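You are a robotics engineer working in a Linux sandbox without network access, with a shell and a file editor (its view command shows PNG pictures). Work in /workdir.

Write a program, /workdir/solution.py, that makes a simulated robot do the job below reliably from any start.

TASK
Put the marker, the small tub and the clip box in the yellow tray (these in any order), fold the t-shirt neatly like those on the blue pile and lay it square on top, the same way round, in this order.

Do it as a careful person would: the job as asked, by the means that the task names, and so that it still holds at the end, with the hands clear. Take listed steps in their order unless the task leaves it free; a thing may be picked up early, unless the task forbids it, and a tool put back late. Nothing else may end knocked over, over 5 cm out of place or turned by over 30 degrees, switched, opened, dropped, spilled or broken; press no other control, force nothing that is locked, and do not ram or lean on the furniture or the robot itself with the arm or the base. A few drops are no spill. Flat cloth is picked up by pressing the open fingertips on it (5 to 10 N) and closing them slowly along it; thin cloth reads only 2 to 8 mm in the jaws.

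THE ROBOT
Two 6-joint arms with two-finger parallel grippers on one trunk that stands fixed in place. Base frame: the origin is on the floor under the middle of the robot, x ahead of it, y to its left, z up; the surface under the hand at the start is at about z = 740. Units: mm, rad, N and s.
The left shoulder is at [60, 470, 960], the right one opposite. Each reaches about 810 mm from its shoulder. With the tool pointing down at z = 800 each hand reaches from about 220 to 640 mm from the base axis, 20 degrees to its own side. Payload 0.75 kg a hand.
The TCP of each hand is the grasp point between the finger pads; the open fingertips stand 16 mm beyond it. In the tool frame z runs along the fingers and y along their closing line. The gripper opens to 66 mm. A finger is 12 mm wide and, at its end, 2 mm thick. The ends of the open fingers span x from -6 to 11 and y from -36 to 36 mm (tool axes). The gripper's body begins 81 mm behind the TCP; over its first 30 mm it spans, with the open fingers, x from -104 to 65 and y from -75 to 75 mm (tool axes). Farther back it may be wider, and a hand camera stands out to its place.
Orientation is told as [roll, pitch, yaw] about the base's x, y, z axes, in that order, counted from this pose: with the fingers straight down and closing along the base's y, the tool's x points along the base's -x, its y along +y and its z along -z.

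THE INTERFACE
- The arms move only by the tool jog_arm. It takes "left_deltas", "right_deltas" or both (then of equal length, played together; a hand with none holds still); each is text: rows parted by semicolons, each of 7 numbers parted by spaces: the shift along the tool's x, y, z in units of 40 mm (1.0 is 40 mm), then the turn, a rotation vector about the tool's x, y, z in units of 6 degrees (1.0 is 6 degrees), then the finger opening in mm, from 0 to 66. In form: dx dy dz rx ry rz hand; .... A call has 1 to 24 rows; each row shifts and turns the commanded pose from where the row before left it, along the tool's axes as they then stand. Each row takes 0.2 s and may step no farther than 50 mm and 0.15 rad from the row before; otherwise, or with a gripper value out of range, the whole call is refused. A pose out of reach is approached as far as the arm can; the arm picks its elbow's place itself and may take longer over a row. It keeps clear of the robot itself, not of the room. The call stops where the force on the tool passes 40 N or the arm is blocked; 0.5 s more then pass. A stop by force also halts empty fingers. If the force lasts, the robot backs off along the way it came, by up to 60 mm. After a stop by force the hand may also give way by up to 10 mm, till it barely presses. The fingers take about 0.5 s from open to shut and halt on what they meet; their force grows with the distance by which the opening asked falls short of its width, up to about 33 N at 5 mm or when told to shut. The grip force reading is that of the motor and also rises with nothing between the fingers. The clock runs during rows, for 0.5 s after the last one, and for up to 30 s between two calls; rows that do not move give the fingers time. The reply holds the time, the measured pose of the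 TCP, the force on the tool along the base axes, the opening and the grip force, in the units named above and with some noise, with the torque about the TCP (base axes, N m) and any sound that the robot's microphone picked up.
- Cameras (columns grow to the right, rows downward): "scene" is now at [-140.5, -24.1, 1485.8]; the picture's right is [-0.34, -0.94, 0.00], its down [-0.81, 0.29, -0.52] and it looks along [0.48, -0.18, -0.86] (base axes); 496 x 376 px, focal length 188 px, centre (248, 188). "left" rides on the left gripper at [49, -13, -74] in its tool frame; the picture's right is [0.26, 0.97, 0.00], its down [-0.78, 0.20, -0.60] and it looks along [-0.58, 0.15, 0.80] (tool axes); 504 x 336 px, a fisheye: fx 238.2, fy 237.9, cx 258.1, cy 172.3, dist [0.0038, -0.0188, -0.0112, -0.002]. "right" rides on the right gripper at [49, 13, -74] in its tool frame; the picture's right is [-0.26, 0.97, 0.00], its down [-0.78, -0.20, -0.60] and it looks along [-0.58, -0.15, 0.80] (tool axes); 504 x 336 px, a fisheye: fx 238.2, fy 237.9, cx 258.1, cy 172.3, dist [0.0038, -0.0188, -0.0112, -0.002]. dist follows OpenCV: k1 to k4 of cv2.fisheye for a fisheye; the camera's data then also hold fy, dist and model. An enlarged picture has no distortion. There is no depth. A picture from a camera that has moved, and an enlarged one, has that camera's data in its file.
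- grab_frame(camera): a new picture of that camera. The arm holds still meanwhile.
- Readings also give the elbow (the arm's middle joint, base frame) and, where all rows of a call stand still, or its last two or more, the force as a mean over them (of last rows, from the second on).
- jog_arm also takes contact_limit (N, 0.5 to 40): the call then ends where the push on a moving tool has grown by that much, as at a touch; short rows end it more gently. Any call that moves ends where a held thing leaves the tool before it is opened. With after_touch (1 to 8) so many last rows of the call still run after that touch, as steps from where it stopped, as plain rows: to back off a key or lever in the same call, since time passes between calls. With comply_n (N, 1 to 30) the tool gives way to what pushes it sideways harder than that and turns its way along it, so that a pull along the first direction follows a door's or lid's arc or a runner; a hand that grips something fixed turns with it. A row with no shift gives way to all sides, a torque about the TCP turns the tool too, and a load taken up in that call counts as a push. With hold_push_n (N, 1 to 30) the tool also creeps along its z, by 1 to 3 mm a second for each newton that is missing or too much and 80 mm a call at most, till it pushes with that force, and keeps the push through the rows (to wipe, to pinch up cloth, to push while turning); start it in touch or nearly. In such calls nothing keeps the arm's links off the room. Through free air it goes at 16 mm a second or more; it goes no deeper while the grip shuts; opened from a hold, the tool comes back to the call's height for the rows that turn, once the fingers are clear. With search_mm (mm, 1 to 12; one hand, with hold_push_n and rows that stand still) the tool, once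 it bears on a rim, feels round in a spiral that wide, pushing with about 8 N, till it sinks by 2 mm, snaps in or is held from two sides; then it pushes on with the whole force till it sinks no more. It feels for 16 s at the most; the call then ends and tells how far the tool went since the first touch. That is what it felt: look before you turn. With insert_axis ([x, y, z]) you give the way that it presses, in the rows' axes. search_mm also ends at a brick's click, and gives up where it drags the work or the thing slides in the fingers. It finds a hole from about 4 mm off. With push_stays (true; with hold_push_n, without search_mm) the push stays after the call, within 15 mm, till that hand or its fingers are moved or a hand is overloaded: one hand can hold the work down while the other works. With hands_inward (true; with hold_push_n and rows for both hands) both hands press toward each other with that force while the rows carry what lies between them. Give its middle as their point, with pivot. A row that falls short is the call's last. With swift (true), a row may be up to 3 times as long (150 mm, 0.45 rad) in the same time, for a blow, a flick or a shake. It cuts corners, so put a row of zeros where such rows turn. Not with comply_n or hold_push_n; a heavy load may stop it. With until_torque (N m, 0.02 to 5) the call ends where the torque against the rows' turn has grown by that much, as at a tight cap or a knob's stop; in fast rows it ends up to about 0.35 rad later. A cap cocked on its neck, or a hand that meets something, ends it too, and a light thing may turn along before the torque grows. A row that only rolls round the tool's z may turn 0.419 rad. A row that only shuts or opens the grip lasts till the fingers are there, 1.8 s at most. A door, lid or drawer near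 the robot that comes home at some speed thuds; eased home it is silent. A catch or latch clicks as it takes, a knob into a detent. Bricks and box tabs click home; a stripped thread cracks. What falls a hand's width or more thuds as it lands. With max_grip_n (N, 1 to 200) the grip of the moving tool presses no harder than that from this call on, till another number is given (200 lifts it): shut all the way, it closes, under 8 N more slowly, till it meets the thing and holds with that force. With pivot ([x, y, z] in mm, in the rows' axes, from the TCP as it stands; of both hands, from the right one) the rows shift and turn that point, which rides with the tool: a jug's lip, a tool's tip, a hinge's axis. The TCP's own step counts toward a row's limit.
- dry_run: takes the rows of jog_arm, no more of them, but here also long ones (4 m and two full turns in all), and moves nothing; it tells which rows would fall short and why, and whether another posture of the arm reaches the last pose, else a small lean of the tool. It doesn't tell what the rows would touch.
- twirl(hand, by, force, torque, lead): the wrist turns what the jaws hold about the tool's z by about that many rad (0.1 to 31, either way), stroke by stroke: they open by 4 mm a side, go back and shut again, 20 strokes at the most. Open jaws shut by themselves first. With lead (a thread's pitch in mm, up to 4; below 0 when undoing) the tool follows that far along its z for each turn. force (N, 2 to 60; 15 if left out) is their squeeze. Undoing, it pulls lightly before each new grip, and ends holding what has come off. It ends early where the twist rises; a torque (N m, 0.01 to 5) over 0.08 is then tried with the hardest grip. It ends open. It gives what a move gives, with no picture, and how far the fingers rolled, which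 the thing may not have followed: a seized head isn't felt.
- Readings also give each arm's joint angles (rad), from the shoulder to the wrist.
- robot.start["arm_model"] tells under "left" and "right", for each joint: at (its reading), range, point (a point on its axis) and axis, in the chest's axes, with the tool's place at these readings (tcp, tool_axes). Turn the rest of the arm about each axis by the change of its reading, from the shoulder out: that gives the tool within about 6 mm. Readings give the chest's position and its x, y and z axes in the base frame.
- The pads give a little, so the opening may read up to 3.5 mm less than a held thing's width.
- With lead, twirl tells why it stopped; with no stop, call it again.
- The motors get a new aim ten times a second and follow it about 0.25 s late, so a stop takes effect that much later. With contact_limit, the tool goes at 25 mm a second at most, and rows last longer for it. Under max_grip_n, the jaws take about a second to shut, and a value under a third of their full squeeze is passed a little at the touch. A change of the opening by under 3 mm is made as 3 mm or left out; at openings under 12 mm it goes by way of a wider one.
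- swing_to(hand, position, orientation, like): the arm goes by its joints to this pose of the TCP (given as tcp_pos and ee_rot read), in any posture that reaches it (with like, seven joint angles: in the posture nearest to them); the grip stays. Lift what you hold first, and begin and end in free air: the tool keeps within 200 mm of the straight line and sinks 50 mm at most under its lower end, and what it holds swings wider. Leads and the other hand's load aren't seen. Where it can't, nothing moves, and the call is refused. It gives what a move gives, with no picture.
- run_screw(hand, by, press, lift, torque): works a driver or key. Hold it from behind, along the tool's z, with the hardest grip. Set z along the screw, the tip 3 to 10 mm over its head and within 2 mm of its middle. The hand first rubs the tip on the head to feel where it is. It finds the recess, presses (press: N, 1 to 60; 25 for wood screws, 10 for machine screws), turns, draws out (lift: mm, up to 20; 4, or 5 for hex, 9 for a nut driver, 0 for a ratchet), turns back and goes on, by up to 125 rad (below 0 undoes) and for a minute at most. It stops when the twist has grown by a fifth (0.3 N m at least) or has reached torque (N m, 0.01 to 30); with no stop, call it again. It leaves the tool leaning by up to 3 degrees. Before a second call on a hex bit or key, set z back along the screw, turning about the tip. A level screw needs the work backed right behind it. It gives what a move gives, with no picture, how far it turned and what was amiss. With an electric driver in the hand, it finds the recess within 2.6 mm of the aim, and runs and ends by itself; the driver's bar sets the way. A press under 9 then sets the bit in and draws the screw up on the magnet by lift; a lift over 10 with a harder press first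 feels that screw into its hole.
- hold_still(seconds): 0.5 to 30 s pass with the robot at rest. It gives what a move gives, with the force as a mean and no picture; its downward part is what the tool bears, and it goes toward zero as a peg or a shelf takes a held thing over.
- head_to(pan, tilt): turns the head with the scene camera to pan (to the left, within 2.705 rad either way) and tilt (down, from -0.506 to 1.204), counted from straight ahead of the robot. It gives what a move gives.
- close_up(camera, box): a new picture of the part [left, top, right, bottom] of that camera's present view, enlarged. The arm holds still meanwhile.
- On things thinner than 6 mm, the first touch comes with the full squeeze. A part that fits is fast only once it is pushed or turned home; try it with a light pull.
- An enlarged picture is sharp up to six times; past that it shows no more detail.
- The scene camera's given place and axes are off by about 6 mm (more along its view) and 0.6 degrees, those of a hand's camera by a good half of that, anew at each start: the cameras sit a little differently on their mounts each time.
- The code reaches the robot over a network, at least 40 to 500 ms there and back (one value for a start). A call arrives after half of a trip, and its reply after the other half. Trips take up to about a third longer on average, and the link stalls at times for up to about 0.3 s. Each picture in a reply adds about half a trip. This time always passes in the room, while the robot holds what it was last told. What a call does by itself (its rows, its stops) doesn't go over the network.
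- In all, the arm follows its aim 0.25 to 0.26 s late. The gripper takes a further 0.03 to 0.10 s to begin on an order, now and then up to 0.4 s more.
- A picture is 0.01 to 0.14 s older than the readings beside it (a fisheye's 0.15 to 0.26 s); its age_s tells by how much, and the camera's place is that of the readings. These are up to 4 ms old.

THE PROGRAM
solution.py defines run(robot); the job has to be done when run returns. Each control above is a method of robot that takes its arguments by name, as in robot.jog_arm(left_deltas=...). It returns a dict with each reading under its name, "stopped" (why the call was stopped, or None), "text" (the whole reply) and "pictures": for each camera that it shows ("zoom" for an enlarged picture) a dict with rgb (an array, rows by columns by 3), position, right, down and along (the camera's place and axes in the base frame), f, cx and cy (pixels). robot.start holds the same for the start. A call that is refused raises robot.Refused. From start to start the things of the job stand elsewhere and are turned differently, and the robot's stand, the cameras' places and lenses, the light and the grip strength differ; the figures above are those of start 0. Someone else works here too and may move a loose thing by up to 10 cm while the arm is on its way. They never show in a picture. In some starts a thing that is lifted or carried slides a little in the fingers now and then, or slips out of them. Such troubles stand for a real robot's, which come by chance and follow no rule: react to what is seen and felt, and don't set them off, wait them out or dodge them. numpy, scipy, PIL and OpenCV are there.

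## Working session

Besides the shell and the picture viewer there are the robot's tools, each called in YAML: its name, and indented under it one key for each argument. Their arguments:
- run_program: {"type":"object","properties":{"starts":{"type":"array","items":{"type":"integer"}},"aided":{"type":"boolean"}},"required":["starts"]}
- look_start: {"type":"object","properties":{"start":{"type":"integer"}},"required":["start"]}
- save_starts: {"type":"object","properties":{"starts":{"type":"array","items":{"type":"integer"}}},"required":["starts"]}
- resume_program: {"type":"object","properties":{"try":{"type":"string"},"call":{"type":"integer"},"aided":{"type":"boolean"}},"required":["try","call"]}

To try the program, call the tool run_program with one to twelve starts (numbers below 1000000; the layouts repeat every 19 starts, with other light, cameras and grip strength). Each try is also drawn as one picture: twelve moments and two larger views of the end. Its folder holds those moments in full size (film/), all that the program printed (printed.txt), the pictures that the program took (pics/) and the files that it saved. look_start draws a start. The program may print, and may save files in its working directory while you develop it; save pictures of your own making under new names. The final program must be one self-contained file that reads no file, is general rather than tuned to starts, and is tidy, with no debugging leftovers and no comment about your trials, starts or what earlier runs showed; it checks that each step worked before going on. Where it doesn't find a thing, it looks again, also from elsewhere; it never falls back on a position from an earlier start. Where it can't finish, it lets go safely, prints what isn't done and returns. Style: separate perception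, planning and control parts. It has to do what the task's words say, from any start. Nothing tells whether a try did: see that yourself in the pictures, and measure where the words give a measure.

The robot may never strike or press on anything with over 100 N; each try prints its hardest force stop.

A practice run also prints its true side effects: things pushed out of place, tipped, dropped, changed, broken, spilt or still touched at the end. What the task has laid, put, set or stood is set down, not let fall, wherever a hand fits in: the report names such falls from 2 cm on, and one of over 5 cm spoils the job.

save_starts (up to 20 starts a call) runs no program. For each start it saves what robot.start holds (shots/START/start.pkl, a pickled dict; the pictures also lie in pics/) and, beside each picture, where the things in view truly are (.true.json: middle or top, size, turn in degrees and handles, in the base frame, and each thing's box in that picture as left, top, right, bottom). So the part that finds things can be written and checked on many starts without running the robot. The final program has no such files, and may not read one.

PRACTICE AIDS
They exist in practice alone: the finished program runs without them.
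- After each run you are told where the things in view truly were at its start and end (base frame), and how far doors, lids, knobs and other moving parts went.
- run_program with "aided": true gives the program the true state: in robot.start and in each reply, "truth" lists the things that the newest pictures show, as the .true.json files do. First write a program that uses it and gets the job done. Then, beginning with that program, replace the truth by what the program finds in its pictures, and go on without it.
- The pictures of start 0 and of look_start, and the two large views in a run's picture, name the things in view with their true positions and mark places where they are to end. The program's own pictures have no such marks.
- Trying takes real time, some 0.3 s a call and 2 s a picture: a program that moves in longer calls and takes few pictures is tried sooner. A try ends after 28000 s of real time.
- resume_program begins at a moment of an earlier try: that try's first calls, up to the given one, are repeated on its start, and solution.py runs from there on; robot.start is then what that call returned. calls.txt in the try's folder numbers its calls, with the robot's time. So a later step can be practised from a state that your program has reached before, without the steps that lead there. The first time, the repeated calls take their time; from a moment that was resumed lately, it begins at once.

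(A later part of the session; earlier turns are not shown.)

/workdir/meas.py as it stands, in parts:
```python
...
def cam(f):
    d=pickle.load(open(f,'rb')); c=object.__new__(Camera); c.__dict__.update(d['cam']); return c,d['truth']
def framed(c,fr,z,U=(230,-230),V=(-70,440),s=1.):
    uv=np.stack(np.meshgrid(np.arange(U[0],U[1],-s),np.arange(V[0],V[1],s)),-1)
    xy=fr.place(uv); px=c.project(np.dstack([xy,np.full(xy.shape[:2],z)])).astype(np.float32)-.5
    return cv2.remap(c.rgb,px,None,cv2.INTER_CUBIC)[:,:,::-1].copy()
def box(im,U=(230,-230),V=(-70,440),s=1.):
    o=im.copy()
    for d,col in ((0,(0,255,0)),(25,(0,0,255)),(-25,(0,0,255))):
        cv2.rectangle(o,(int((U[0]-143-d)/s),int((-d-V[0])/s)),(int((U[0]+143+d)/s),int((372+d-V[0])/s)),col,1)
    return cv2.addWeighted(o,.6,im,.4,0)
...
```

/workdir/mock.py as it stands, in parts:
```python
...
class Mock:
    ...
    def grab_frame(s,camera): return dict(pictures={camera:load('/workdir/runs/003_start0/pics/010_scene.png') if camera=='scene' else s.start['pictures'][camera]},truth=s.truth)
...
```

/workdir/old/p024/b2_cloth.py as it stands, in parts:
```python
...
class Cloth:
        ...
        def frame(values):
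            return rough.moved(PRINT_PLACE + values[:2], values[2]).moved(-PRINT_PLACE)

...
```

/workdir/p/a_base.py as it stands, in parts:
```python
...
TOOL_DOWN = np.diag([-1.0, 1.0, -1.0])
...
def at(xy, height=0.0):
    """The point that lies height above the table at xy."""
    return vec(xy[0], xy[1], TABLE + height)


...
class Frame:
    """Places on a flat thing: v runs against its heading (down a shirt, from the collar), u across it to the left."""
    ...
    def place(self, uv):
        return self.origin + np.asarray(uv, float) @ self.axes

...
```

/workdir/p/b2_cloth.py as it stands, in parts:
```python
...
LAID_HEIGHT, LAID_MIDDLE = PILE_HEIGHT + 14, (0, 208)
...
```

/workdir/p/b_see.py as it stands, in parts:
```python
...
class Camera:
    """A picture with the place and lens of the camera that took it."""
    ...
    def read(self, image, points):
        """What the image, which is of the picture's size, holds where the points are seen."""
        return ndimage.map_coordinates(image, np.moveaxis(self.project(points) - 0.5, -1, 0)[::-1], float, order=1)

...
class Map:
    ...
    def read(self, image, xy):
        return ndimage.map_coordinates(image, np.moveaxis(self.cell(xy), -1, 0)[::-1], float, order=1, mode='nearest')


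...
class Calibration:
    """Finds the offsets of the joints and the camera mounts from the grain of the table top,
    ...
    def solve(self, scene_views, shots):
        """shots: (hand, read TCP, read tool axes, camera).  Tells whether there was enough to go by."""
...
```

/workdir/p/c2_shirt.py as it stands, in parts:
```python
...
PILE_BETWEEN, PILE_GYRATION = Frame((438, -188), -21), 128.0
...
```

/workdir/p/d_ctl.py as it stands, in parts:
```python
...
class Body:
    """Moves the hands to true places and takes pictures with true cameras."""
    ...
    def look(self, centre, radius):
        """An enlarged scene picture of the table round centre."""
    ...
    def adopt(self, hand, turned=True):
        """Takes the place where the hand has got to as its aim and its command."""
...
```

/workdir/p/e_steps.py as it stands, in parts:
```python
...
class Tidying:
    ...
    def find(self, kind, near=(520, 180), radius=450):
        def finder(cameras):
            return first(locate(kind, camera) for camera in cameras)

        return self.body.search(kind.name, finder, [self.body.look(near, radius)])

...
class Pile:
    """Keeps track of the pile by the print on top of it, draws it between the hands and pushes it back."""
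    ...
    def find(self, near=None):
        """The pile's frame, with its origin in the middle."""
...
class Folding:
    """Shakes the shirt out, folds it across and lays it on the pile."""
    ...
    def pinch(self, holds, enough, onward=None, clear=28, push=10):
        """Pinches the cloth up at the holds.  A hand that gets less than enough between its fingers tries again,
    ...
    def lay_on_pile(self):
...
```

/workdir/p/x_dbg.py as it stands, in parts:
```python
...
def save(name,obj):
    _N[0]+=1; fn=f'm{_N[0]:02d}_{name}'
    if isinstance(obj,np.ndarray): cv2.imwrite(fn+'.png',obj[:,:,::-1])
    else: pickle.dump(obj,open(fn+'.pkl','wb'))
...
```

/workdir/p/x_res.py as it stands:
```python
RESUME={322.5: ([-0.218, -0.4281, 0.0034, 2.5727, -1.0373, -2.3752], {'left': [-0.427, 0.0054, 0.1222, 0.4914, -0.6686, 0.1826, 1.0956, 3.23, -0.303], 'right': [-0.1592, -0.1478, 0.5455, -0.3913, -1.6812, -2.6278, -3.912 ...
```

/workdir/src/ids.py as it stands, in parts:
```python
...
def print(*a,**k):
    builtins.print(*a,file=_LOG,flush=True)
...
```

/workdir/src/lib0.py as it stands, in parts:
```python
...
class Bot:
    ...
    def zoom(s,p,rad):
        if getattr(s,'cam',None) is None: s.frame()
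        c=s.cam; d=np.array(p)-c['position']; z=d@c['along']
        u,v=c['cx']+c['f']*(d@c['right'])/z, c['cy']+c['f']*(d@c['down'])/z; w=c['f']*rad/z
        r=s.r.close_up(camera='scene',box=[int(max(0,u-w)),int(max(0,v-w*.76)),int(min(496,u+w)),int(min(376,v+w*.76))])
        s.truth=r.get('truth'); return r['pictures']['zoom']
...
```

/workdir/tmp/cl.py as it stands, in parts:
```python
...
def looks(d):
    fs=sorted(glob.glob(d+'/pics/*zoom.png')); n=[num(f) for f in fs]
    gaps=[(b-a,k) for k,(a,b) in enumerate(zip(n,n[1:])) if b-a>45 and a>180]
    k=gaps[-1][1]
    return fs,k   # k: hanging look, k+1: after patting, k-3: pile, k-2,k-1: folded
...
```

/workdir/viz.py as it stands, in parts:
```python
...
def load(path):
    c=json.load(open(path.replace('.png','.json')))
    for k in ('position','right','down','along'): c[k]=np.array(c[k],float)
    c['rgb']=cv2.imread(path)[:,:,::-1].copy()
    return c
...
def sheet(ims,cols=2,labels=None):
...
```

View /workdir/tmp/b.png

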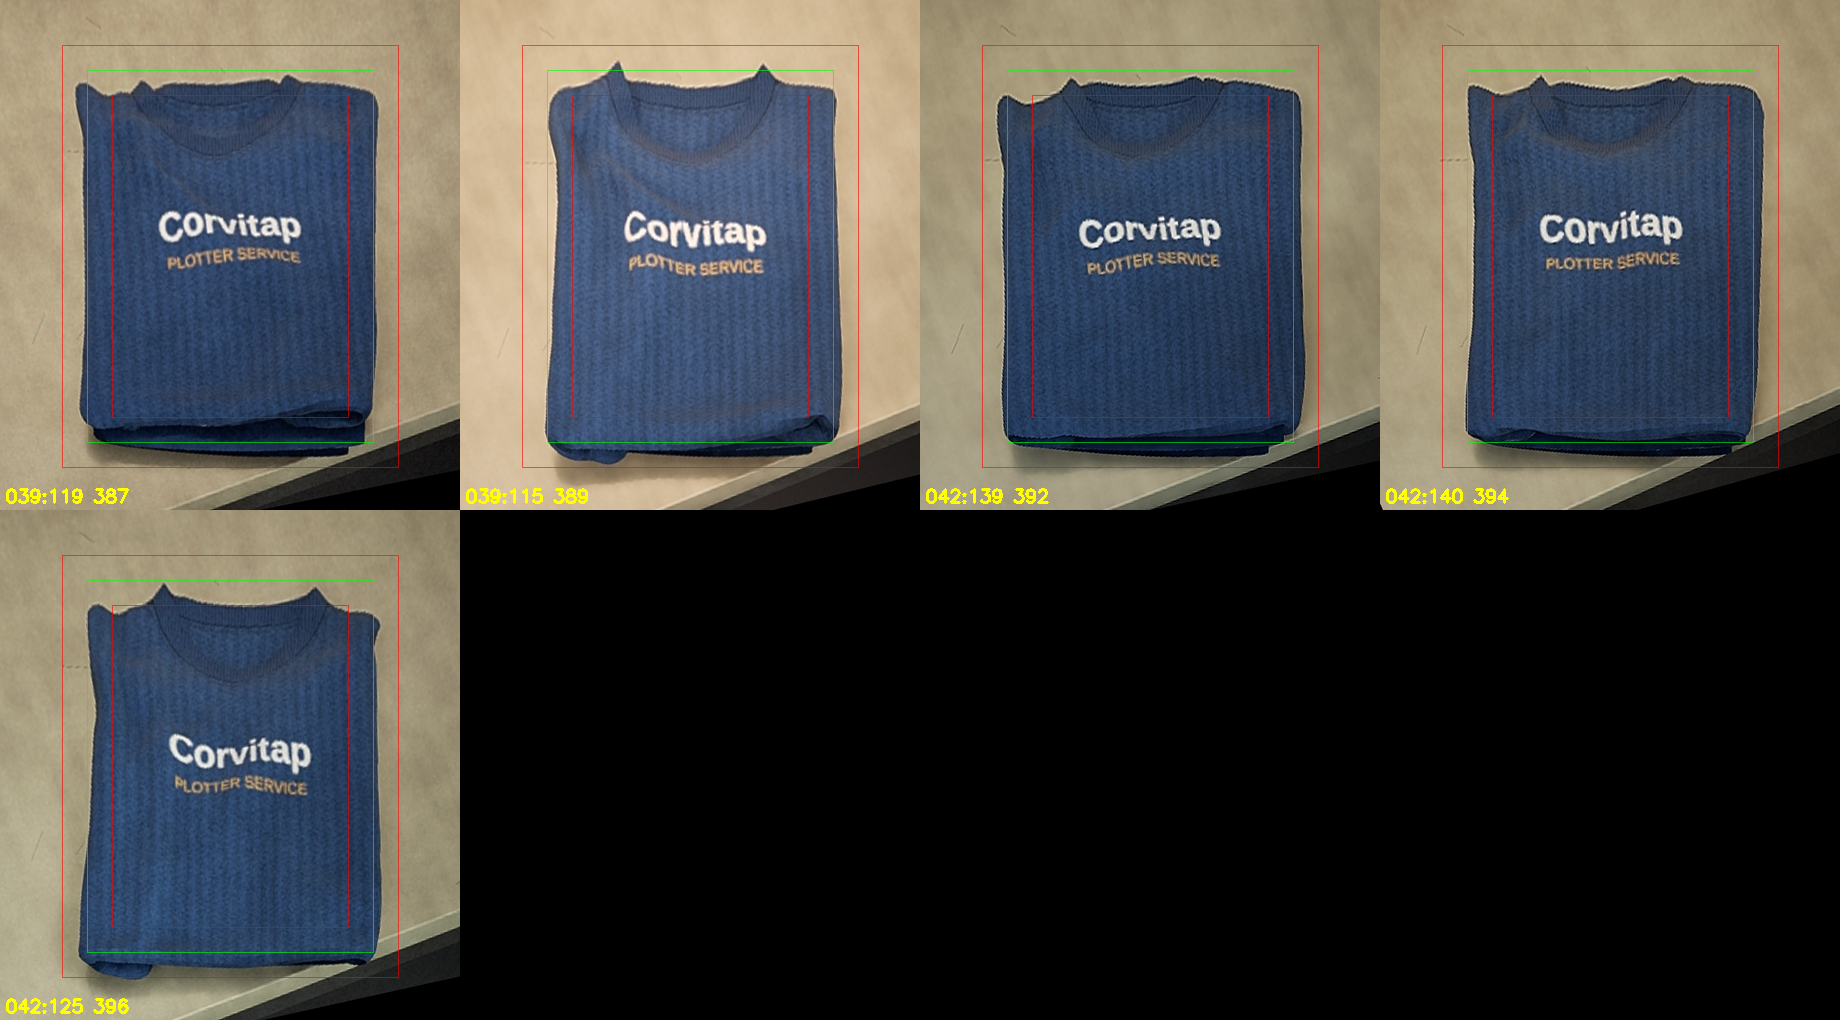

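```bash
cd /workdir && diff old/p042/c2_shirt.py p/c2_shirt.py | grep -n -i "clip\|CROSS_HOLDS =\|over_pile" ; cat > tmp/nc.py <<'EOF'
import sys; sys.path.insert(0,'.'); sys.path.insert(0,'tmp')
from cl import *
for d in ds:
    s=re.findall(r'start(\d+)',d)[0]; fs,k=looks(d)
    C=[l.split() for l in open(d+'/calls.txt')]; z=[i for i,c in enumerate(C) if c[-1]=='close_up']
    print(s,'call',z[k-1]+1,'t',C[z[k-1]][1],''.join(f'{c[-1][0]}{float(c[1])-float(p[1]):.1f} ' for p,c in zip(C[z[k-1]:z[k]+8],C[z[k-1]+1:z[k]+9])))
EOF
python3 tmp/nc.py 043; ls runs/043_start152/film
```

```text
2:< CROSS_HOLDS = {LEFT: vec(-172, 377), RIGHT: vec(198, 366)}
4:> CROSS_HOLDS = {LEFT: vec(-172, 386), RIGHT: vec(198, 375)}
43:<     level = max(np.clip(2 * length - SHIRT_LENGTH + HEM_MARGIN, 94, 140), 292 - shirt.place((SIDE_LINES[RIGHT], 0))[0])
45:>     level = max(np.clip(2 * length - SHIRT_LENGTH + HEM_MARGIN, 94, 150), 292 - shirt.place((SIDE_LINES[RIGHT], 0))[0])
47:<         [over_pile(-50, DRAWING_HEIGHT + 20 + short, 0, skew), over_pile(short - 172, DRAWING_HEIGHT + short, 20, skew)],
48:<         [over_pile(short / 2 - 150, 270, 14, skew), over_pile(-112, 225, 0.2 * skew, skew)],
49:<         [over_pile(-42, 165, 0.5 * skew, 0.8 * skew), over_pile(33, 105, 0.7 * skew, 0.5 * skew)],
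50:<         [over_pile(92, 55, 0.7 * skew, 7 + 0.2 * skew), over_pile(122, 27, 0.7 * skew + 3, 11)], stretch=1.02)
52:>         [over_pile(-50, DRAWING_HEIGHT + 20 + short, 0, skew),
53:>          over_pile(short - 171, DRAWING_HEIGHT + short, 20, skew)],
54:>         [over_pile(short / 2 - 149, 270, 14, skew), over_pile(-111, 225, 0.2 * skew, skew)],
55:>         [over_pile(-41, 165, 0.5 * skew, 0.8 * skew), over_pile(34, 105, 0.7 * skew, 0.5 * skew)],
56:>         [over_pile(93, 55, 0.7 * skew, 7 + 0.2 * skew), over_pile(123, 27, 0.7 * skew + 3, 11)], stretch=1.02)
143 call 171 t 199.7 j2.7 j1.0 j0.8 j0.8 j1.5 j1.2 j5.7 j1.4 s0.8 s0.9 j5.7 j1.7 j1.2 c0.1 j3.9 j1.2 j3.3 j1.8 j2.2 j2.0 j5.7 j2.0 
144 call 194 t 220.0 j3.0 j1.2 j0.8 j0.7 j1.6 j1.2 j2.2 j1.4 s0.8 s0.8 j5.7 j1.5 j1.2 c0.1 j3.4 j1.2 j3.6 j1.8 j2.2 j1.8 j5.7 j1.6 
145 call 175 t 221.7 j2.9 j1.2 j0.8 j0.9 j1.7 j1.3 j5.9 j1.5 s0.9 s0.9 j5.8 j1.6 j1.3 c0.2 j3.8 j1.2 j3.5 j1.9 j2.2 j2.0 j1.7 j1.7 
146 call 174 t 243.6 j3.1 j1.2 j1.7 j1.4 j6.0 j1.6 s1.0 s1.0 j5.9 j1.7 j1.4 c0.3 j3.7 j1.4 j3.6 j2.0 j2.6 j2.0 j2.4 j1.8 
147 call 201 t 224.8 j2.9 j1.0 j0.8 j0.7 j1.5 j1.2 j5.7 j1.5 s0.8 s0.8 j5.6 j1.6 j1.1 c0.1 j3.9 j1.1 j3.4 j2.2 j2.2 j1.8 j5.7 j1.6 
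148 call 171 t 248.3 j3.1 j1.3 j1.0 j1.0 j1.7 j1.4 j6.0 j2.1 s1.1 s1.1 j5.9 j1.8 j1.6 c0.3 j4.7 j1.4 j3.6 j2.4 j2.5 j2.2 j1.4 j2.0 
149 call 186 t 226.8 j2.8 j1.1 j1.0 j1.0 j1.5 j1.3 j5.8 j1.5 s0.9 s0.9 j5.7 j1.9 j1.2 c0.2 j3.4 j1.2 j3.5 j1.9 j2.3 j1.9 j5.8 j1.6 
150 call 162 t 222.7 j2.9 j1.2 j0.9 j0.9 j1.6 j1.4 j5.9 j1.5 s1.1 s0.9 j5.9 j1.9 j1.3 c0.2 j3.8 j1.3 j3.7 j2.0 j2.3 j2.0 j1.3 j1.7 
151 call 186 t 225.9 j2.7 j1.0 j0.8 j0.9 j1.5 j1.2 j5.8 j1.4 s0.9 s0.9 j5.9 j1.6 j1.2 c0.1 j3.6 j1.2 j3.4 j2.1 j2.5 j1.8 j5.8 j1.6 
152 call 181 t 253.0 j2.9 j1.2 j1.0 j1.0 j1.7 j1.4 j5.9 j2.1 s1.1 s1.1 j5.8 j1.8 j1.4 c0.2 j4.0 j1.5 j3.6 j1.9 j2.5 j2.0 j5.9 j1.8 
153 call 175 t 208.6 j2.8 j1.0 j0.9 j0.8 j1.4 j1.2 j5.8 j1.5 s0.8 s0.9 j5.7 j1.8 j1.2 c0.1 j3.3 j1.2 j3.5 j2.0 j2.4 j1.8 j6.3 j1.6 
154 call 169 t 230.7 j3.0 j1.1 j0.9 j1.1 j1.6 j1.4 j2.3 j1.7 s0.9 s1.0 j5.9 j1.8 j1.3 c0.3 j3.7 j1.3 j3.6 j1.9 j2.4 j1.9 j1.1 j1.8 
00_0s.png
01_19s.png
02_49s.png
03_67s.png
04_91s.png
05_116s.png
06_145s.png
07_190s.png
08_238s.png
09_286s.png
10_356s.png
11_433s.png
```

save_starts:
  starts: [146,149,152,154]

```text
shots/146: start.pkl, pics/000_scene.true.json, pics/000_right.true.json, pics/000_left.true.json
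shots/149: start.pkl, pics/000_scene.true.json, pics/000_right.true.json, pics/000_left.true.json
shots/152: start.pkl, pics/000_scene.true.json, pics/000_right.true.json, pics/000_left.true.json
shots/154: start.pkl, pics/000_scene.true.json, pics/000_right.true.json, pics/000_left.true.json
```

```bash
cd /workdir && cat runs/043_start152/pics/012_left.json | head -c 900; echo; cat > tmp/hm.py <<'EOF'
import glob,re,numpy as np
for d in sorted(glob.glob('runs/03[3-9]*')+glob.glob('runs/042*')):
    try: T=open(d+'/log.txt').read()
    except: continue
    if 'SKEW' not in T or 'lay_on_pile' not in T: continue
    pre=T[T.index('Folding.lay_on_pile'):T.index('SKEW')]
    if 'EDGE' not in pre: continue
    e=[float(x) for x in re.findall(r'EDGE (.*)',pre)[-1].split()]
    sh=re.findall(r'=> see_folded .*F\((\S+),(\S+);(\S+)\)',pre)
    if not sh: continue
    x,y,a=map(float,sh[-1]); H=re.findall(r'Folding.pinch.*right:H\((\S+?),(\S+?);',pre)[-1]
    v=-(float(H[0])-x)*np.cos(np.radians(a))-(float(H[1])-y)*np.sin(np.radians(a))
    ws=[re.findall(r'([LR])\[.*?w([\d.]+)',l) for l in pre.split('\n') if 'max_grip_n' in l]
    print(round(v-(2*e[2]-679)),d[5:],'fold',e[2],'v',round(v),ws)
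EOF
python3 tmp/hm.py | sort -n | head -70
```

```text
{"position": [297.8, 389.6, 1072.9], "right": [-0.257, 0.9664, 0.0058], "down": [0.7835, 0.2049, 0.5866], "along": [0.5657, 0.1553, -0.8099], "f": 238.2, "cx": 258.1, "cy": 172.3, "fy": 237.9, "dist": [0.0038, -0.0188, -0.0112, -0.002], "model": "fisheye", "age_s": 0.164}Traceback (most recent call last):
  File "/workdir/tmp/hm.py", line 11, in <module>
    x,y,a=map(float,sh[-1]); H=re.findall(r'Folding.pinch.*right:H\((\S+?),(\S+?);',pre)[-1]
    ^^^^^
ValueError: could not convert string to float: '179.4)'
```

```bash
cd /workdir && sed -i 's/F\\((\\S+),(\\S+);(\\S+)\\)/F\\((\\S+?),(\\S+?);(\\S+?)\\)/' tmp/hm.py && python3 tmp/hm.py | sort -n | head -64
cat > tmp/recal.py <<'EOF'
import sys; sys.path.insert(0,'.'); sys.path.insert(0,'tmp')
from meas import *
def num(f): return int(f.split('/')[-1][:3])
def recal(d):
    s=re.findall(r'start(\d+)',d)[0]; st=pickle.load(open(f'shots/{s}/start.pkl','rb'))
    mount={}
    for h in HANDS:
        R=Rotation.from_euler('xyz',st[h+'_ee_rot']).as_matrix()@TOOL_DOWN; c=Camera(st['pictures'][h])
        mount[h]=(R.T@(c.position-st[h+'_tcp_pos']),R.T@c.axes)
    fs=sorted(glob.glob(d+'/pics/*zoom.png')); views=[Camera(load(f)) for f in fs[:4]]
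    shots=[]
    for f in sorted(glob.glob(d+'/pics/*left.png')+glob.glob(d+'/pics/*right.png')):
        if num(fs[3])<num(f)<num(fs[4]):
            h=f[:-4].split('_')[-1]; c=Camera(load(f)); R=Rotation.from_matrix(c.axes@mount[h][1].T).as_matrix()
            shots.append((h,c.position-R@mount[h][0],R,c))
    cal=Calibration(); assert cal.solve(views,shots); return cal
if __name__=='__main__':
    out={}
    for a in sys.argv[2:]:
        s,call=a.split(':'); d=f'runs/{sys.argv[1]}_start{s}'; cal=recal(d)
        t=float(open(d+'/calls.txt').read().split('\n')[int(call)-1].split()[1])
        r=lambda v:np.round(v,4).tolist()
        out[t]=(r(cal.scene),{h:r(v) for h,v in cal.arm.items()},{h:r(v) for h,v in cal.mount.items()})
    print('RESUME=',out)
EOF
head -3 runs/043_start152/calls.txt; sed -n 176,183p runs/043_start152/calls.txt; python3 tmp/recal.py 043 146:171 149:183 152:178 154:166
```

```text
14 042_start125 fold 403.0 v 141 [[('L', '5.8'), ('R', '6.5')]]
19 033_start79 fold 381.0 v 102 [[('L', '5.5'), ('R', '6.8')]]
19 033_start87 fold 391.0 v 122 [[('L', '4.7'), ('R', '6.1')]]
19 037_start98 fold 382.0 v 104 [[('L', '6.1'), ('R', '8.3')]]
19 038_start107 fold 381.0 v 102 [[('L', '6.7'), ('R', '6.7')]]
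19 039_start115 fold 390.0 v 120 [[('L', '6.1'), ('R', '6.5')]]
19 039_start118 fold 384.0 v 108 [[('L', '6.1'), ('R', '6.5')]]
19 039_start122 fold 385.0 v 110 [[('L', '6.3'), ('R', '6.6')]]
19 042_start128 fold 386.0 v 112 [[('L', '6.2'), ('R', '7.5')]]
19 042_start132 fold 378.0 v 96 [[('L', '8.3'), ('R', '6.8')]]
19 042_start134 fold 388.0 v 116 [[('L', '4.6'), ('R', '6.4')]]
20 033_start80 fold 377.0 v 95 [[('L', '6.5'), ('R', '9.0')]]
20 033_start83 fold 384.0 v 109 [[('L', '4.8'), ('R', '6.6')]]
20 033_start84 fold 386.0 v 113 [[('L', '4.5'), ('R', '6.7')]]
20 037_start91 fold 383.0 v 107 [[('L', '5.6'), ('R', '8.0')]]
20 037_start92 fold 381.0 v 103 [[('L', '6.4'), ('R', '6.4')]]
20 037_start93 fold 378.0 v 97 [[('L', '4.4'), ('R', '6.6')]]
20 038_start109 fold 381.0 v 103 [[('L', '6.8'), ('R', '8.3')]]
20 038_start112 fold 381.0 v 103 [[('L', '6.2'), ('R', '8.0')]]
20 038_start117 fold 383.0 v 107 [[('L', '6.8'), ('R', '6.2')]]
20 039_start114 fold 380.0 v 101 [[('L', '5.0'), ('R', '6.5')]]
20 039_start121 fold 377.0 v 95 [[('L', '7.1'), ('R', '6.9')]]
20 039_start130 fold 383.0 v 107 [[('L', '5.9'), ('R', '7.9')]]
20 042_start126 fold 384.0 v 109 [[('L', '4.6'), ('R', '8.4')]]
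20 042_start131 fold 379.0 v 99 [[('L', '6.7'), ('R', '7.2')]]
20 042_start140 fold 394.0 v 129 [[('L', '5.4'), ('R', '7.7')]]
21 033_start82 fold 378.0 v 98 [[('L', '4.8'), ('R', '7.7')]]
21 033_start85 fold 376.0 v 94 [[('L', '7.0'), ('R', '8.2')]]
21 033_start88 fold 384.0 v 110 [[('L', '7.2'), ('R', '7.0')]]
21 033_start90 fold 382.0 v 106 [[('L', '4.8'), ('R', '8.6')]]
21 037_start100 fold 386.0 v 114 [[('L', '4.8'), ('R', '6.7')]]
21 037_start101 fold 376.0 v 94 [[('L', '5.9'), ('R', '7.3')]]
21 037_start102 fold 383.0 v 108 [[('L', '4.2'), ('R', '6.4')]]
21 037_start94 fold 376.0 v 94 [[('L', '6.8'), ('R', '6.8')]]
21 037_start95 fold 376.0 v 94 [[('L', '6.5'), ('R', '6.5')]]
21 039_start120 fold 379.0 v 100 [[('L', '6.7'), ('R', '7.7')]]
21 039_start123 fold 390.0 v 122 [[('L', '6.7'), ('R', '6.1')]]
21 039_start135 fold 382.0 v 106 [[('L', '3.9'), ('R', '7.3')]]
21 039_start136 fold 381.0 v 104 [[('L', '6.2'), ('R', '7.8')]]
21 042_start129 fold 380.0 v 102 [[('L', '3.9'), ('R', '6.2')]]
21 042_start139 fold 392.0 v 126 [[('L', '6.2'), ('R', '6.6')]]
22 033_start81 fold 376.0 v 95 [[('L', '7.1'), ('R', '6.9')]]
22 039_start119 fold 384.0 v 111 [[('L', '5.0'), ('R', '6.4')]]
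23 038_start103 fold 375.0 v 94 [[('L', '6.8'), ('R', '6.2')]]
25 038_start106 fold 374.0 v 94 [[('L', '7.0'), ('R', '7.5')]]
25 039_start113 fold 374.0 v 94 [[('L', '5.2'), ('R', '7.6')]]
26 033_start86 fold 374.0 v 95 [[('L', '7.2'), ('R', '8.0')]]
27 038_start108 fold 373.0 v 94 [[('L', '4.9'), ('R', '7.8')]]
27 038_start110 fold 373.0 v 94 [[('L', '7.4'), ('R', '7.2')]]
29 038_start111 fold 372.0 v 94 [[('L', '4.4'), ('R', '6.5')]]
29 042_start142 fold 372.0 v 94 [[('L', '4.5'), ('R', '8.1')]]
31 037_start99 fold 371.0 v 94 [[('L', '6.2'), ('R', '7.3')]]
31 042_start127 fold 371.0 v 94 [[('L', '5.7'), ('R', '7.8')]]
33 033_start89 fold 370.0 v 94 [[('L', '7.0'), ('R', '6.4')]]
33 037_start96 fold 370.0 v 94 [[('L', '5.3'), ('R', '6.5')]]
33 038_start105 fold 370.0 v 94 [[('L', '6.3'), ('R', '7.0')]]
33 038_start116 fold 370.0 v 94 [[('L', '2.9'), ('R', '7.8')]]
33 042_start124 fold 370.0 v 94 [[('L', '6.6'), ('R', '8.3')]]
34 036_start89 fold 370.0 v 95 [[('L', '7.7'), ('R', '7.4')]]
38 035_start89 fold 368.0 v 95 [[('L', '7.3'), ('R', '6.6')]]
42 038_start104 fold 365.0 v 93 [[('L', '6.8'), ('R', '6.5')]]
1 3.1 s swing_to
2 6.6 s swing_to
3 8.0 s head_to
176 248.9 s jog_arm
177 249.9 s swing_to
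178 251.7 s jog_arm
179 252.0 s close_up
180 252.6 s close_up
181 253.0 s close_up
182 255.9 s jog_arm
183 257.1 s jog_arm
RESUME= {242.4: ([-0.5484, 0.0601, 0.3662, 5.1237, -4.0987, -3.6227], {'left': [0.1049, 0.026, 0.3023, 0.0541, -0.4682, 0.9752, 0.7826, -1.8954, 1.1045], 'right': [0.7549, 0.1244, 0.1937, -2.5493, -3.0108, 5.3714, -8.4881, 1.7227, 1.8468]}, {'left': [0.0764, -0.0619, -0.0591, 3.0973, -1.2583, -3.1406], 'right': [-0.256, 0.1051, 0.1195, -1.4332, -2.327, -1.7806]}), 226.1: ([0.114, -0.5203, -0.2987, 0.4055, -6.3798, -12.8392], {'left': [-1.2498, 0.4614, -0.3286, 3.8519, 0.8892, -0.2734, 3.1782, -0.6766, 0.2239], 'right': [0.093, -0.091, 0.401, -0.096, -0.3586, -4.6075, -0.9658, -0.58, 1.5442]}, {'left': [0.1267, 0.0974, 0.0422, 3.6401, -2.7093, -2.9948], 'right': [-0.1718, -0.1505, -0.1672, 3.1575, -0.52, -5.7397]}), 251.7: ([-0.1199, -0.1152, 0.1301, 0.6388, -3.6276, -11.0445], {'left': [-0.875, 0.2779, -0.1076, 3.3754, -0.0085, -1.6936, -0.5312, -2.3402, 0.5772], 'right': [0.9088, 0.3744, 0.2595, -1.8255, -0.5691, -0.9758, 1.1393, -0.6347, 4.5712]}, {'left': [-0.1445, -0.0802, -0.0829, 0.7337, 4.4113, -0.2896], 'right': [-0.2024, -0.3538, -0.2558, 2.8339, 3.5969, 4.8384]}), 229.7: ([0.1949, 0.1992, -0.2293, -1.8311, -0.2129, 6.8163], {'left': [0.2787, -0.0214, -0.0651, -1.1927, 0.1701, 0.3055, -0.4147, 2.294, -1.479], 'right': [0.155, -0.0137, -0.2408, -1.3697, 1.9156, 2.9038, 2.5436, 1.2041, -0.7172]}, {'left': [-0.5042, 0.0528, 0.054, -1.0604, 2.8561, 0.1729], 'right': [0.3121, -0.2255, -0.0907, -2.8046, -6.2097, 2.8092]})}
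```

```bash
cd /workdir && python3 tmp/recal.py 043 146:171 149:183 152:178 154:166 > p/x_res.py && cat > p/x_try.py <<'EOF'
_full=run
def run(robot):
    if robot.start['t']<1: return _full(robot)
    body=Body(robot); c=RESUME[min(RESUME,key=lambda t:abs(t-robot.start['t']))]
    body.calibration.scene=np.array(c[0]); body.calibration.arm={h:np.array(v) for h,v in c[1].items()}; body.calibration.mount={h:np.array(v) for h,v in c[2].items()}
    for h in HANDS: body.adopt(h); body.arms[h].opening=40
    body.scene=Camera(robot.grab_frame(camera='scene')['pictures']['scene'])
    pile=Pile(body); F=Folding(body,pile)
    trial(body,pile,F)
def trial(body,pile,F):
    pile.find(PILE_BETWEEN.origin)
    F.lay_on_pile()
    body.look(at(pile.frame.origin, LAID_HEIGHT), 320); save('final',LOOKS[-1])
EOF
cat > dbg.sh <<'EOF'
#!/bin/bash
echo "$1" > /workdir/p/x_v.py
/workdir/mk.sh a_base.py b_see.py b1_things.py b2_cloth.py c_plan.py c1_things.py c2_shirt.py d_ctl.py e_steps.py x_dbg.py x_var.py x_res.py x_try.py x_v.py
EOF
chmod +x dbg.sh; ./dbg.sh "pass"
```

```text
(no output)
```

resume_program:
  try: "043_start152"
  call: 178
  aided: true

```text
start 152: the program ran to its end; ended at 303 s after 32 calls; force stops 0; side effects: tee pile was pushed out of place; picture: runs/045_start152/film.png
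truly, at the start (base frame, mm): marker middle [644.0, 165.0, 750.0], turned -50.0 degrees; yellow tray top [347.0, 167.0, 744.0], turned -89.0 degrees; small tub middle [491.0, 227.0, 763.0], turned -79.0 degrees; clip box middle [515.0, 84.0, 754.0], turned -105.0 degrees; work t-shirt middle [543.0, -171.0, 757.0], its own corners (two of the hem, then the upper outer ends) [[769.0, -450.0, 742.0], [291.0, -436.0, 742.0], [457.0, 14.0, 743.0], [637.0, -1.0, 741.0]], the middle of its top edge [566.0, -48.0, 776.0], 49% lying open; yellow tray middle [347.0, 167.0, 755.0], turned -89.0 degrees
truly, at the end (base frame, mm): marker middle [775.0, 513.0, 754.0], turned -1.0 degrees; yellow tray top [774.0, 473.0, 744.0], turned 0.0 degrees; small tub middle [720.0, 444.0, 767.0], turned -3.0 degrees; clip box middle [818.0, 447.0, 758.0], turned 1.0 degrees; work t-shirt middle [418.0, -189.0, 792.0], its own corners (two of the hem, then the upper outer ends) [[523.0, -189.0, 794.0], [424.0, -227.0, 799.0], [523.0, -175.0, 784.0], [460.0, -250.0, 793.0]], the middle of its top edge [616.0, -251.0, 781.0], 31% lying open; folded blue t-shirt middle [440.0, -195.0, 769.0], turned -113.0 degrees; folded blue t-shirt middle [453.0, -188.0, 749.0], turned -116.0 degrees
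```

```bash
cd /workdir; cut -c1-260 runs/045_start152/log.txt; ls runs/045_start152
```

```text
## Pile.find ([ 438. -188.]) call 0 t 251.7 real 743
=> find F(438,-190;-21.4)
PILE [([440.0, -195.0, 769.0], -23.0), ([453.0, -188.0, 749.0], -26.0)]
## Folding.lay_on_pile () call 1 t 251.7 real 744
## Folding.see_folded () call 1 t 251.7 real 744
## Folding.see (8, 180) call 1 t 251.7 real 744
=> see (<<run_path>.Cloth object at 0x7f2e9c1574d0>, F(199,227;180.9))
EDGE 388.8 383 395
=> see_folded (<<run_path>.Cloth object at 0x7f2e9c1574d0>, F(199,227;180.9))
EDGE 388.8 383 395
## Folding.pinch ({left:H(579,90;-179;[27.  0.]), right:H(331,98;9;[24.  4.])}, {left:2.6, right:4.4}, {left:[-8.  -0.1], right:[18.   0.3]}) call 3 t 251.7 real 746
  #4 t=256.5 r=747 n=8 {'swift': True} L[577.  95. 860.] e[-2.  5. 10.] a[ 1. -0.  1.] F[-6.  7. -1.] w55.9 R[334.  89. 854.] e[ 3. -9.  4.] a[-1. -0. -0.] F[-2. -9. -0.] w65.5 
  #5 t=257.8 r=748 n=2 {} L[581.  91. 784.] e[ 2.  1. 16.] a[ 0. -1. -0.] F[ 1. -1.  2.] w55.9 R[335.  93. 777.] e[ 4. -5.  9.] a[-0. -1. -0.] F[0. 1. 2.] w65.5 
  #6 t=258.8 r=752 n=1 {} L[579.  93. 764.] e[-0.  3. -4.] a[1. 0. 0.] F[-4.  5.  1.] w55.9 R[332.  94. 763.] e[ 1. -4. -5.] a[-1. -0. -0.] F[ -4. -10.   1.] w65.5 
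  #7 t=259.8 r=755 n=1 {} L[577.  91. 763.] e[-1.  1. -5.] a[-0.  1.  0.] F[-3.  2.  2.] w55.9 R[331.  96. 763.] e[-1. -2. -5.] a[-0.  0. -0.] F[-2. -8.  0.] w65.5 
  #8 t=261.5 r=764 n=2 {} L[579.  89. 745.] e[ 1. -1.  3.] a[-0. -0. -0.] F[-8.  6.  6.] w55.7 R[332. 102. 750.] e[1. 4. 8.] a[ 1. -0.  0.] F[-4. -9.  7.] w62.7 
  #9 t=262.9 r=772 n=3 {'hold_push_n': 12, 'insert_axis': [-0.026176948293341717, -4.4384780167962445e-18, 0.9996573244206226]} L[584.  86. 745.] e[ 6. -4.  3.] a[-1. -1. -0.] F[-9.  6. 10.] w55.9 R[334. 106. 750.] e[3. 8. 8.] a[ 1. -1.  0.] F[ -5. -10.  11.] 
  #10 t=265.6 r=791 n=2 {'max_grip_n': 200, 'hold_push_n': 12, 'insert_axis': [-0.026176948293341717, -4.4384780167962445e-18, 0.9996573244206226]} L[591.  82. 744.] e[ 7. -4. -1.] a[-1. -2. -1.] F[-10.   7.  14.] w4.0 R[340. 110. 749.] e[ 6.  5. -0.] a[ 2. -1
  #11 t=267.6 r=803 n=4 {} L[580.  91. 758.] e[-11.  10. -42.] a[ 1.  2. -0.] F[ 6. -6. -4.] w4.0 R[335.  96. 764.] e[ -5. -14. -40.] a[-1.  1. -0.] F[ 4. 12. -2.] w4.8 
=> pinch {left:H(579,90;-179;[27.  0.]), right:H(331,98;9;[24.  4.])}
  #15 t=277.9 r=861 n=30 {} L[ 354.  143. 1176.] e[  6.  -7. -19.] a[ 2.  3. -1.] F[ 2. -3. -1.] w3.2 R[ 425.  -89. 1190.] e[-1.  1. -5.] a[0. 2. 0.] F[-6. -4. -7.] w4.6 
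  #16 t=279.3 r=867 n=3 {} L[ 354.  143. 1177.] e[  6.  -7. -18.] a[ 1.  3. -0.] F[ 3. -4.  1.] w3.2 R[ 425.  -89. 1190.] e[-1.  1. -5.] a[1. 2. 0.] F[-6. -4. -6.] w4.6 
SKEW -4.3 dz -13.4
  #18 t=283.5 r=892 n=14 {} L[ 324.  -18. 1245.] e[ 4.  1. -2.] a[-0.  1. -0.] F[2. 0. 2.] w3.2 R[ 552. -121. 1247.] e[ 1.  2. -4.] a[0. 2. 0.] F[-9. -3. -7.] w4.6 
  #19 t=284.9 r=898 n=3 {} L[ 324.  -20. 1243.] e[ 4. -1. -4.] a[-0.  1. -0.] F[-0.  3. -1.] w3.2 R[ 552. -121. 1247.] e[ 2.  1. -4.] a[0. 2. 0.] F[-9. -3. -6.] w4.6 
  #20 t=288.6 r=920 n=14 {} L[ 227. -271. 1098.] e[ 5.  1. -5.] a[0. 1. 0.] F[-3.  8.  0.] w3.2 R[ 449. -391. 1095.] e[  6.   3. -13.] a[1. 3. 1.] F[6. 1. 2.] w4.6 
  #22 t=291.0 r=935 n=6 {} L[ 239. -225.  998.] e[-0. -0. -4.] a[ 0.  1. -0.] F[-6. 10. -0.] w3.0 R[ 467. -330. 1004.] e[-3. -2. -2.] a[1. 2. 0.] F[-8. -1. -3.] w4.6 
  #24 t=293.8 r=954 n=8 {} L[291. -90. 883.] e[-1.  1. -0.] a[-0.  1.  0.] F[-4.  4.  0.] w3.0 R[ 521. -195.  883.] e[-3. -3. -2.] a[1. 1. 0.] F[-10.  -3.  -2.] w4.6 
  #26 t=296.1 r=976 n=6 {} L[319.  -2. 792.] e[ -6.   5. -20.] a[1. 3. 0.] F[ 8. -9. -2.] w3.0 R[ 552. -111.  802.] e[-3. -0.  1.] a[1. 2. 0.] F[1. 2. 2.] w4.6 
  #28 t=297.9 r=992 n=2 {} L[319.   0. 789.] e[ -6.   7. -22.] a[1. 3. 0.] F[ 8. -7. -3.] w22.0 R[ 553. -110.  800.] e[-3. -0. -0.] a[1. 1. 1.] F[3. 1. 2.] w21.5 
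  #29 t=299.7 r=1004 n=5 {} L[355.  30. 917.] e[ -3.   3. -28.] a[ 2.  3. -0.] F[-0. -0. -3.] w22.0 R[ 563. -113.  911.] e[ -3.  -3. -30.] a[-0.  4.  0.] F[ 0. -0. -4.] w21.5 
  #30 t=302.1 r=1007 n=8 {'swift': True} L[340. 476. 971.] e[ 0. -4. -9.] a[-0.  2. -0.] F[4. 1. 1.] w22.0 R[ 343. -477.  974.] e[ 3.  3. -6.] a[0. 1. 1.] F[ 4. -0.  1.] w21.5 
=> lay_on_pile None
calls.txt
film
film.png
log.txt
m01_pile.pkl
m02_see.pkl
m03_top.png
m04_mid.pkl
m05_phang.png
m06_stage.pkl
m07_phang.png
m08_stage.pkl
m09_phang.png
m10_stage.pkl
m11_phang.png
m12_stage.pkl
m13_final.pkl
pics
printed.txt
solution.py
```

```bash
cd /workdir && cat > tmp/rs.py <<'EOF'
import sys; sys.path.insert(0,'.')
from meas import *
ims=[]
for d in sys.argv[1:]:
    d='runs/'+d
    c,T=cam(glob.glob(d+'/m*_final.pkl')[-1]); P=[t for t in cam(glob.glob(d+'/m*_pile.pkl')[0])[1] if t['name'].startswith('folded')]
    p=max(P,key=lambda t:t['centre'][2]); fr=Frame(p['centre'][:2],p['yaw']+90); fr=Frame(fr.place((0,-186)),fr.angle)
    ims+=[cam(glob.glob(d+'/m*_mid.pkl')[0])[0].rgb[:,:,::-1]]+[cv2.imread(f) for f in sorted(glob.glob(d+'/m*_phang.png'))]+[cv2.resize(box(framed(c,fr,792)),None,fx=.74,fy=.74)]
cv2.imwrite('tmp/a.png',sheet(ims,3))
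EOF
python3 tmp/rs.py 045_start152
```

```text
(no output)
```

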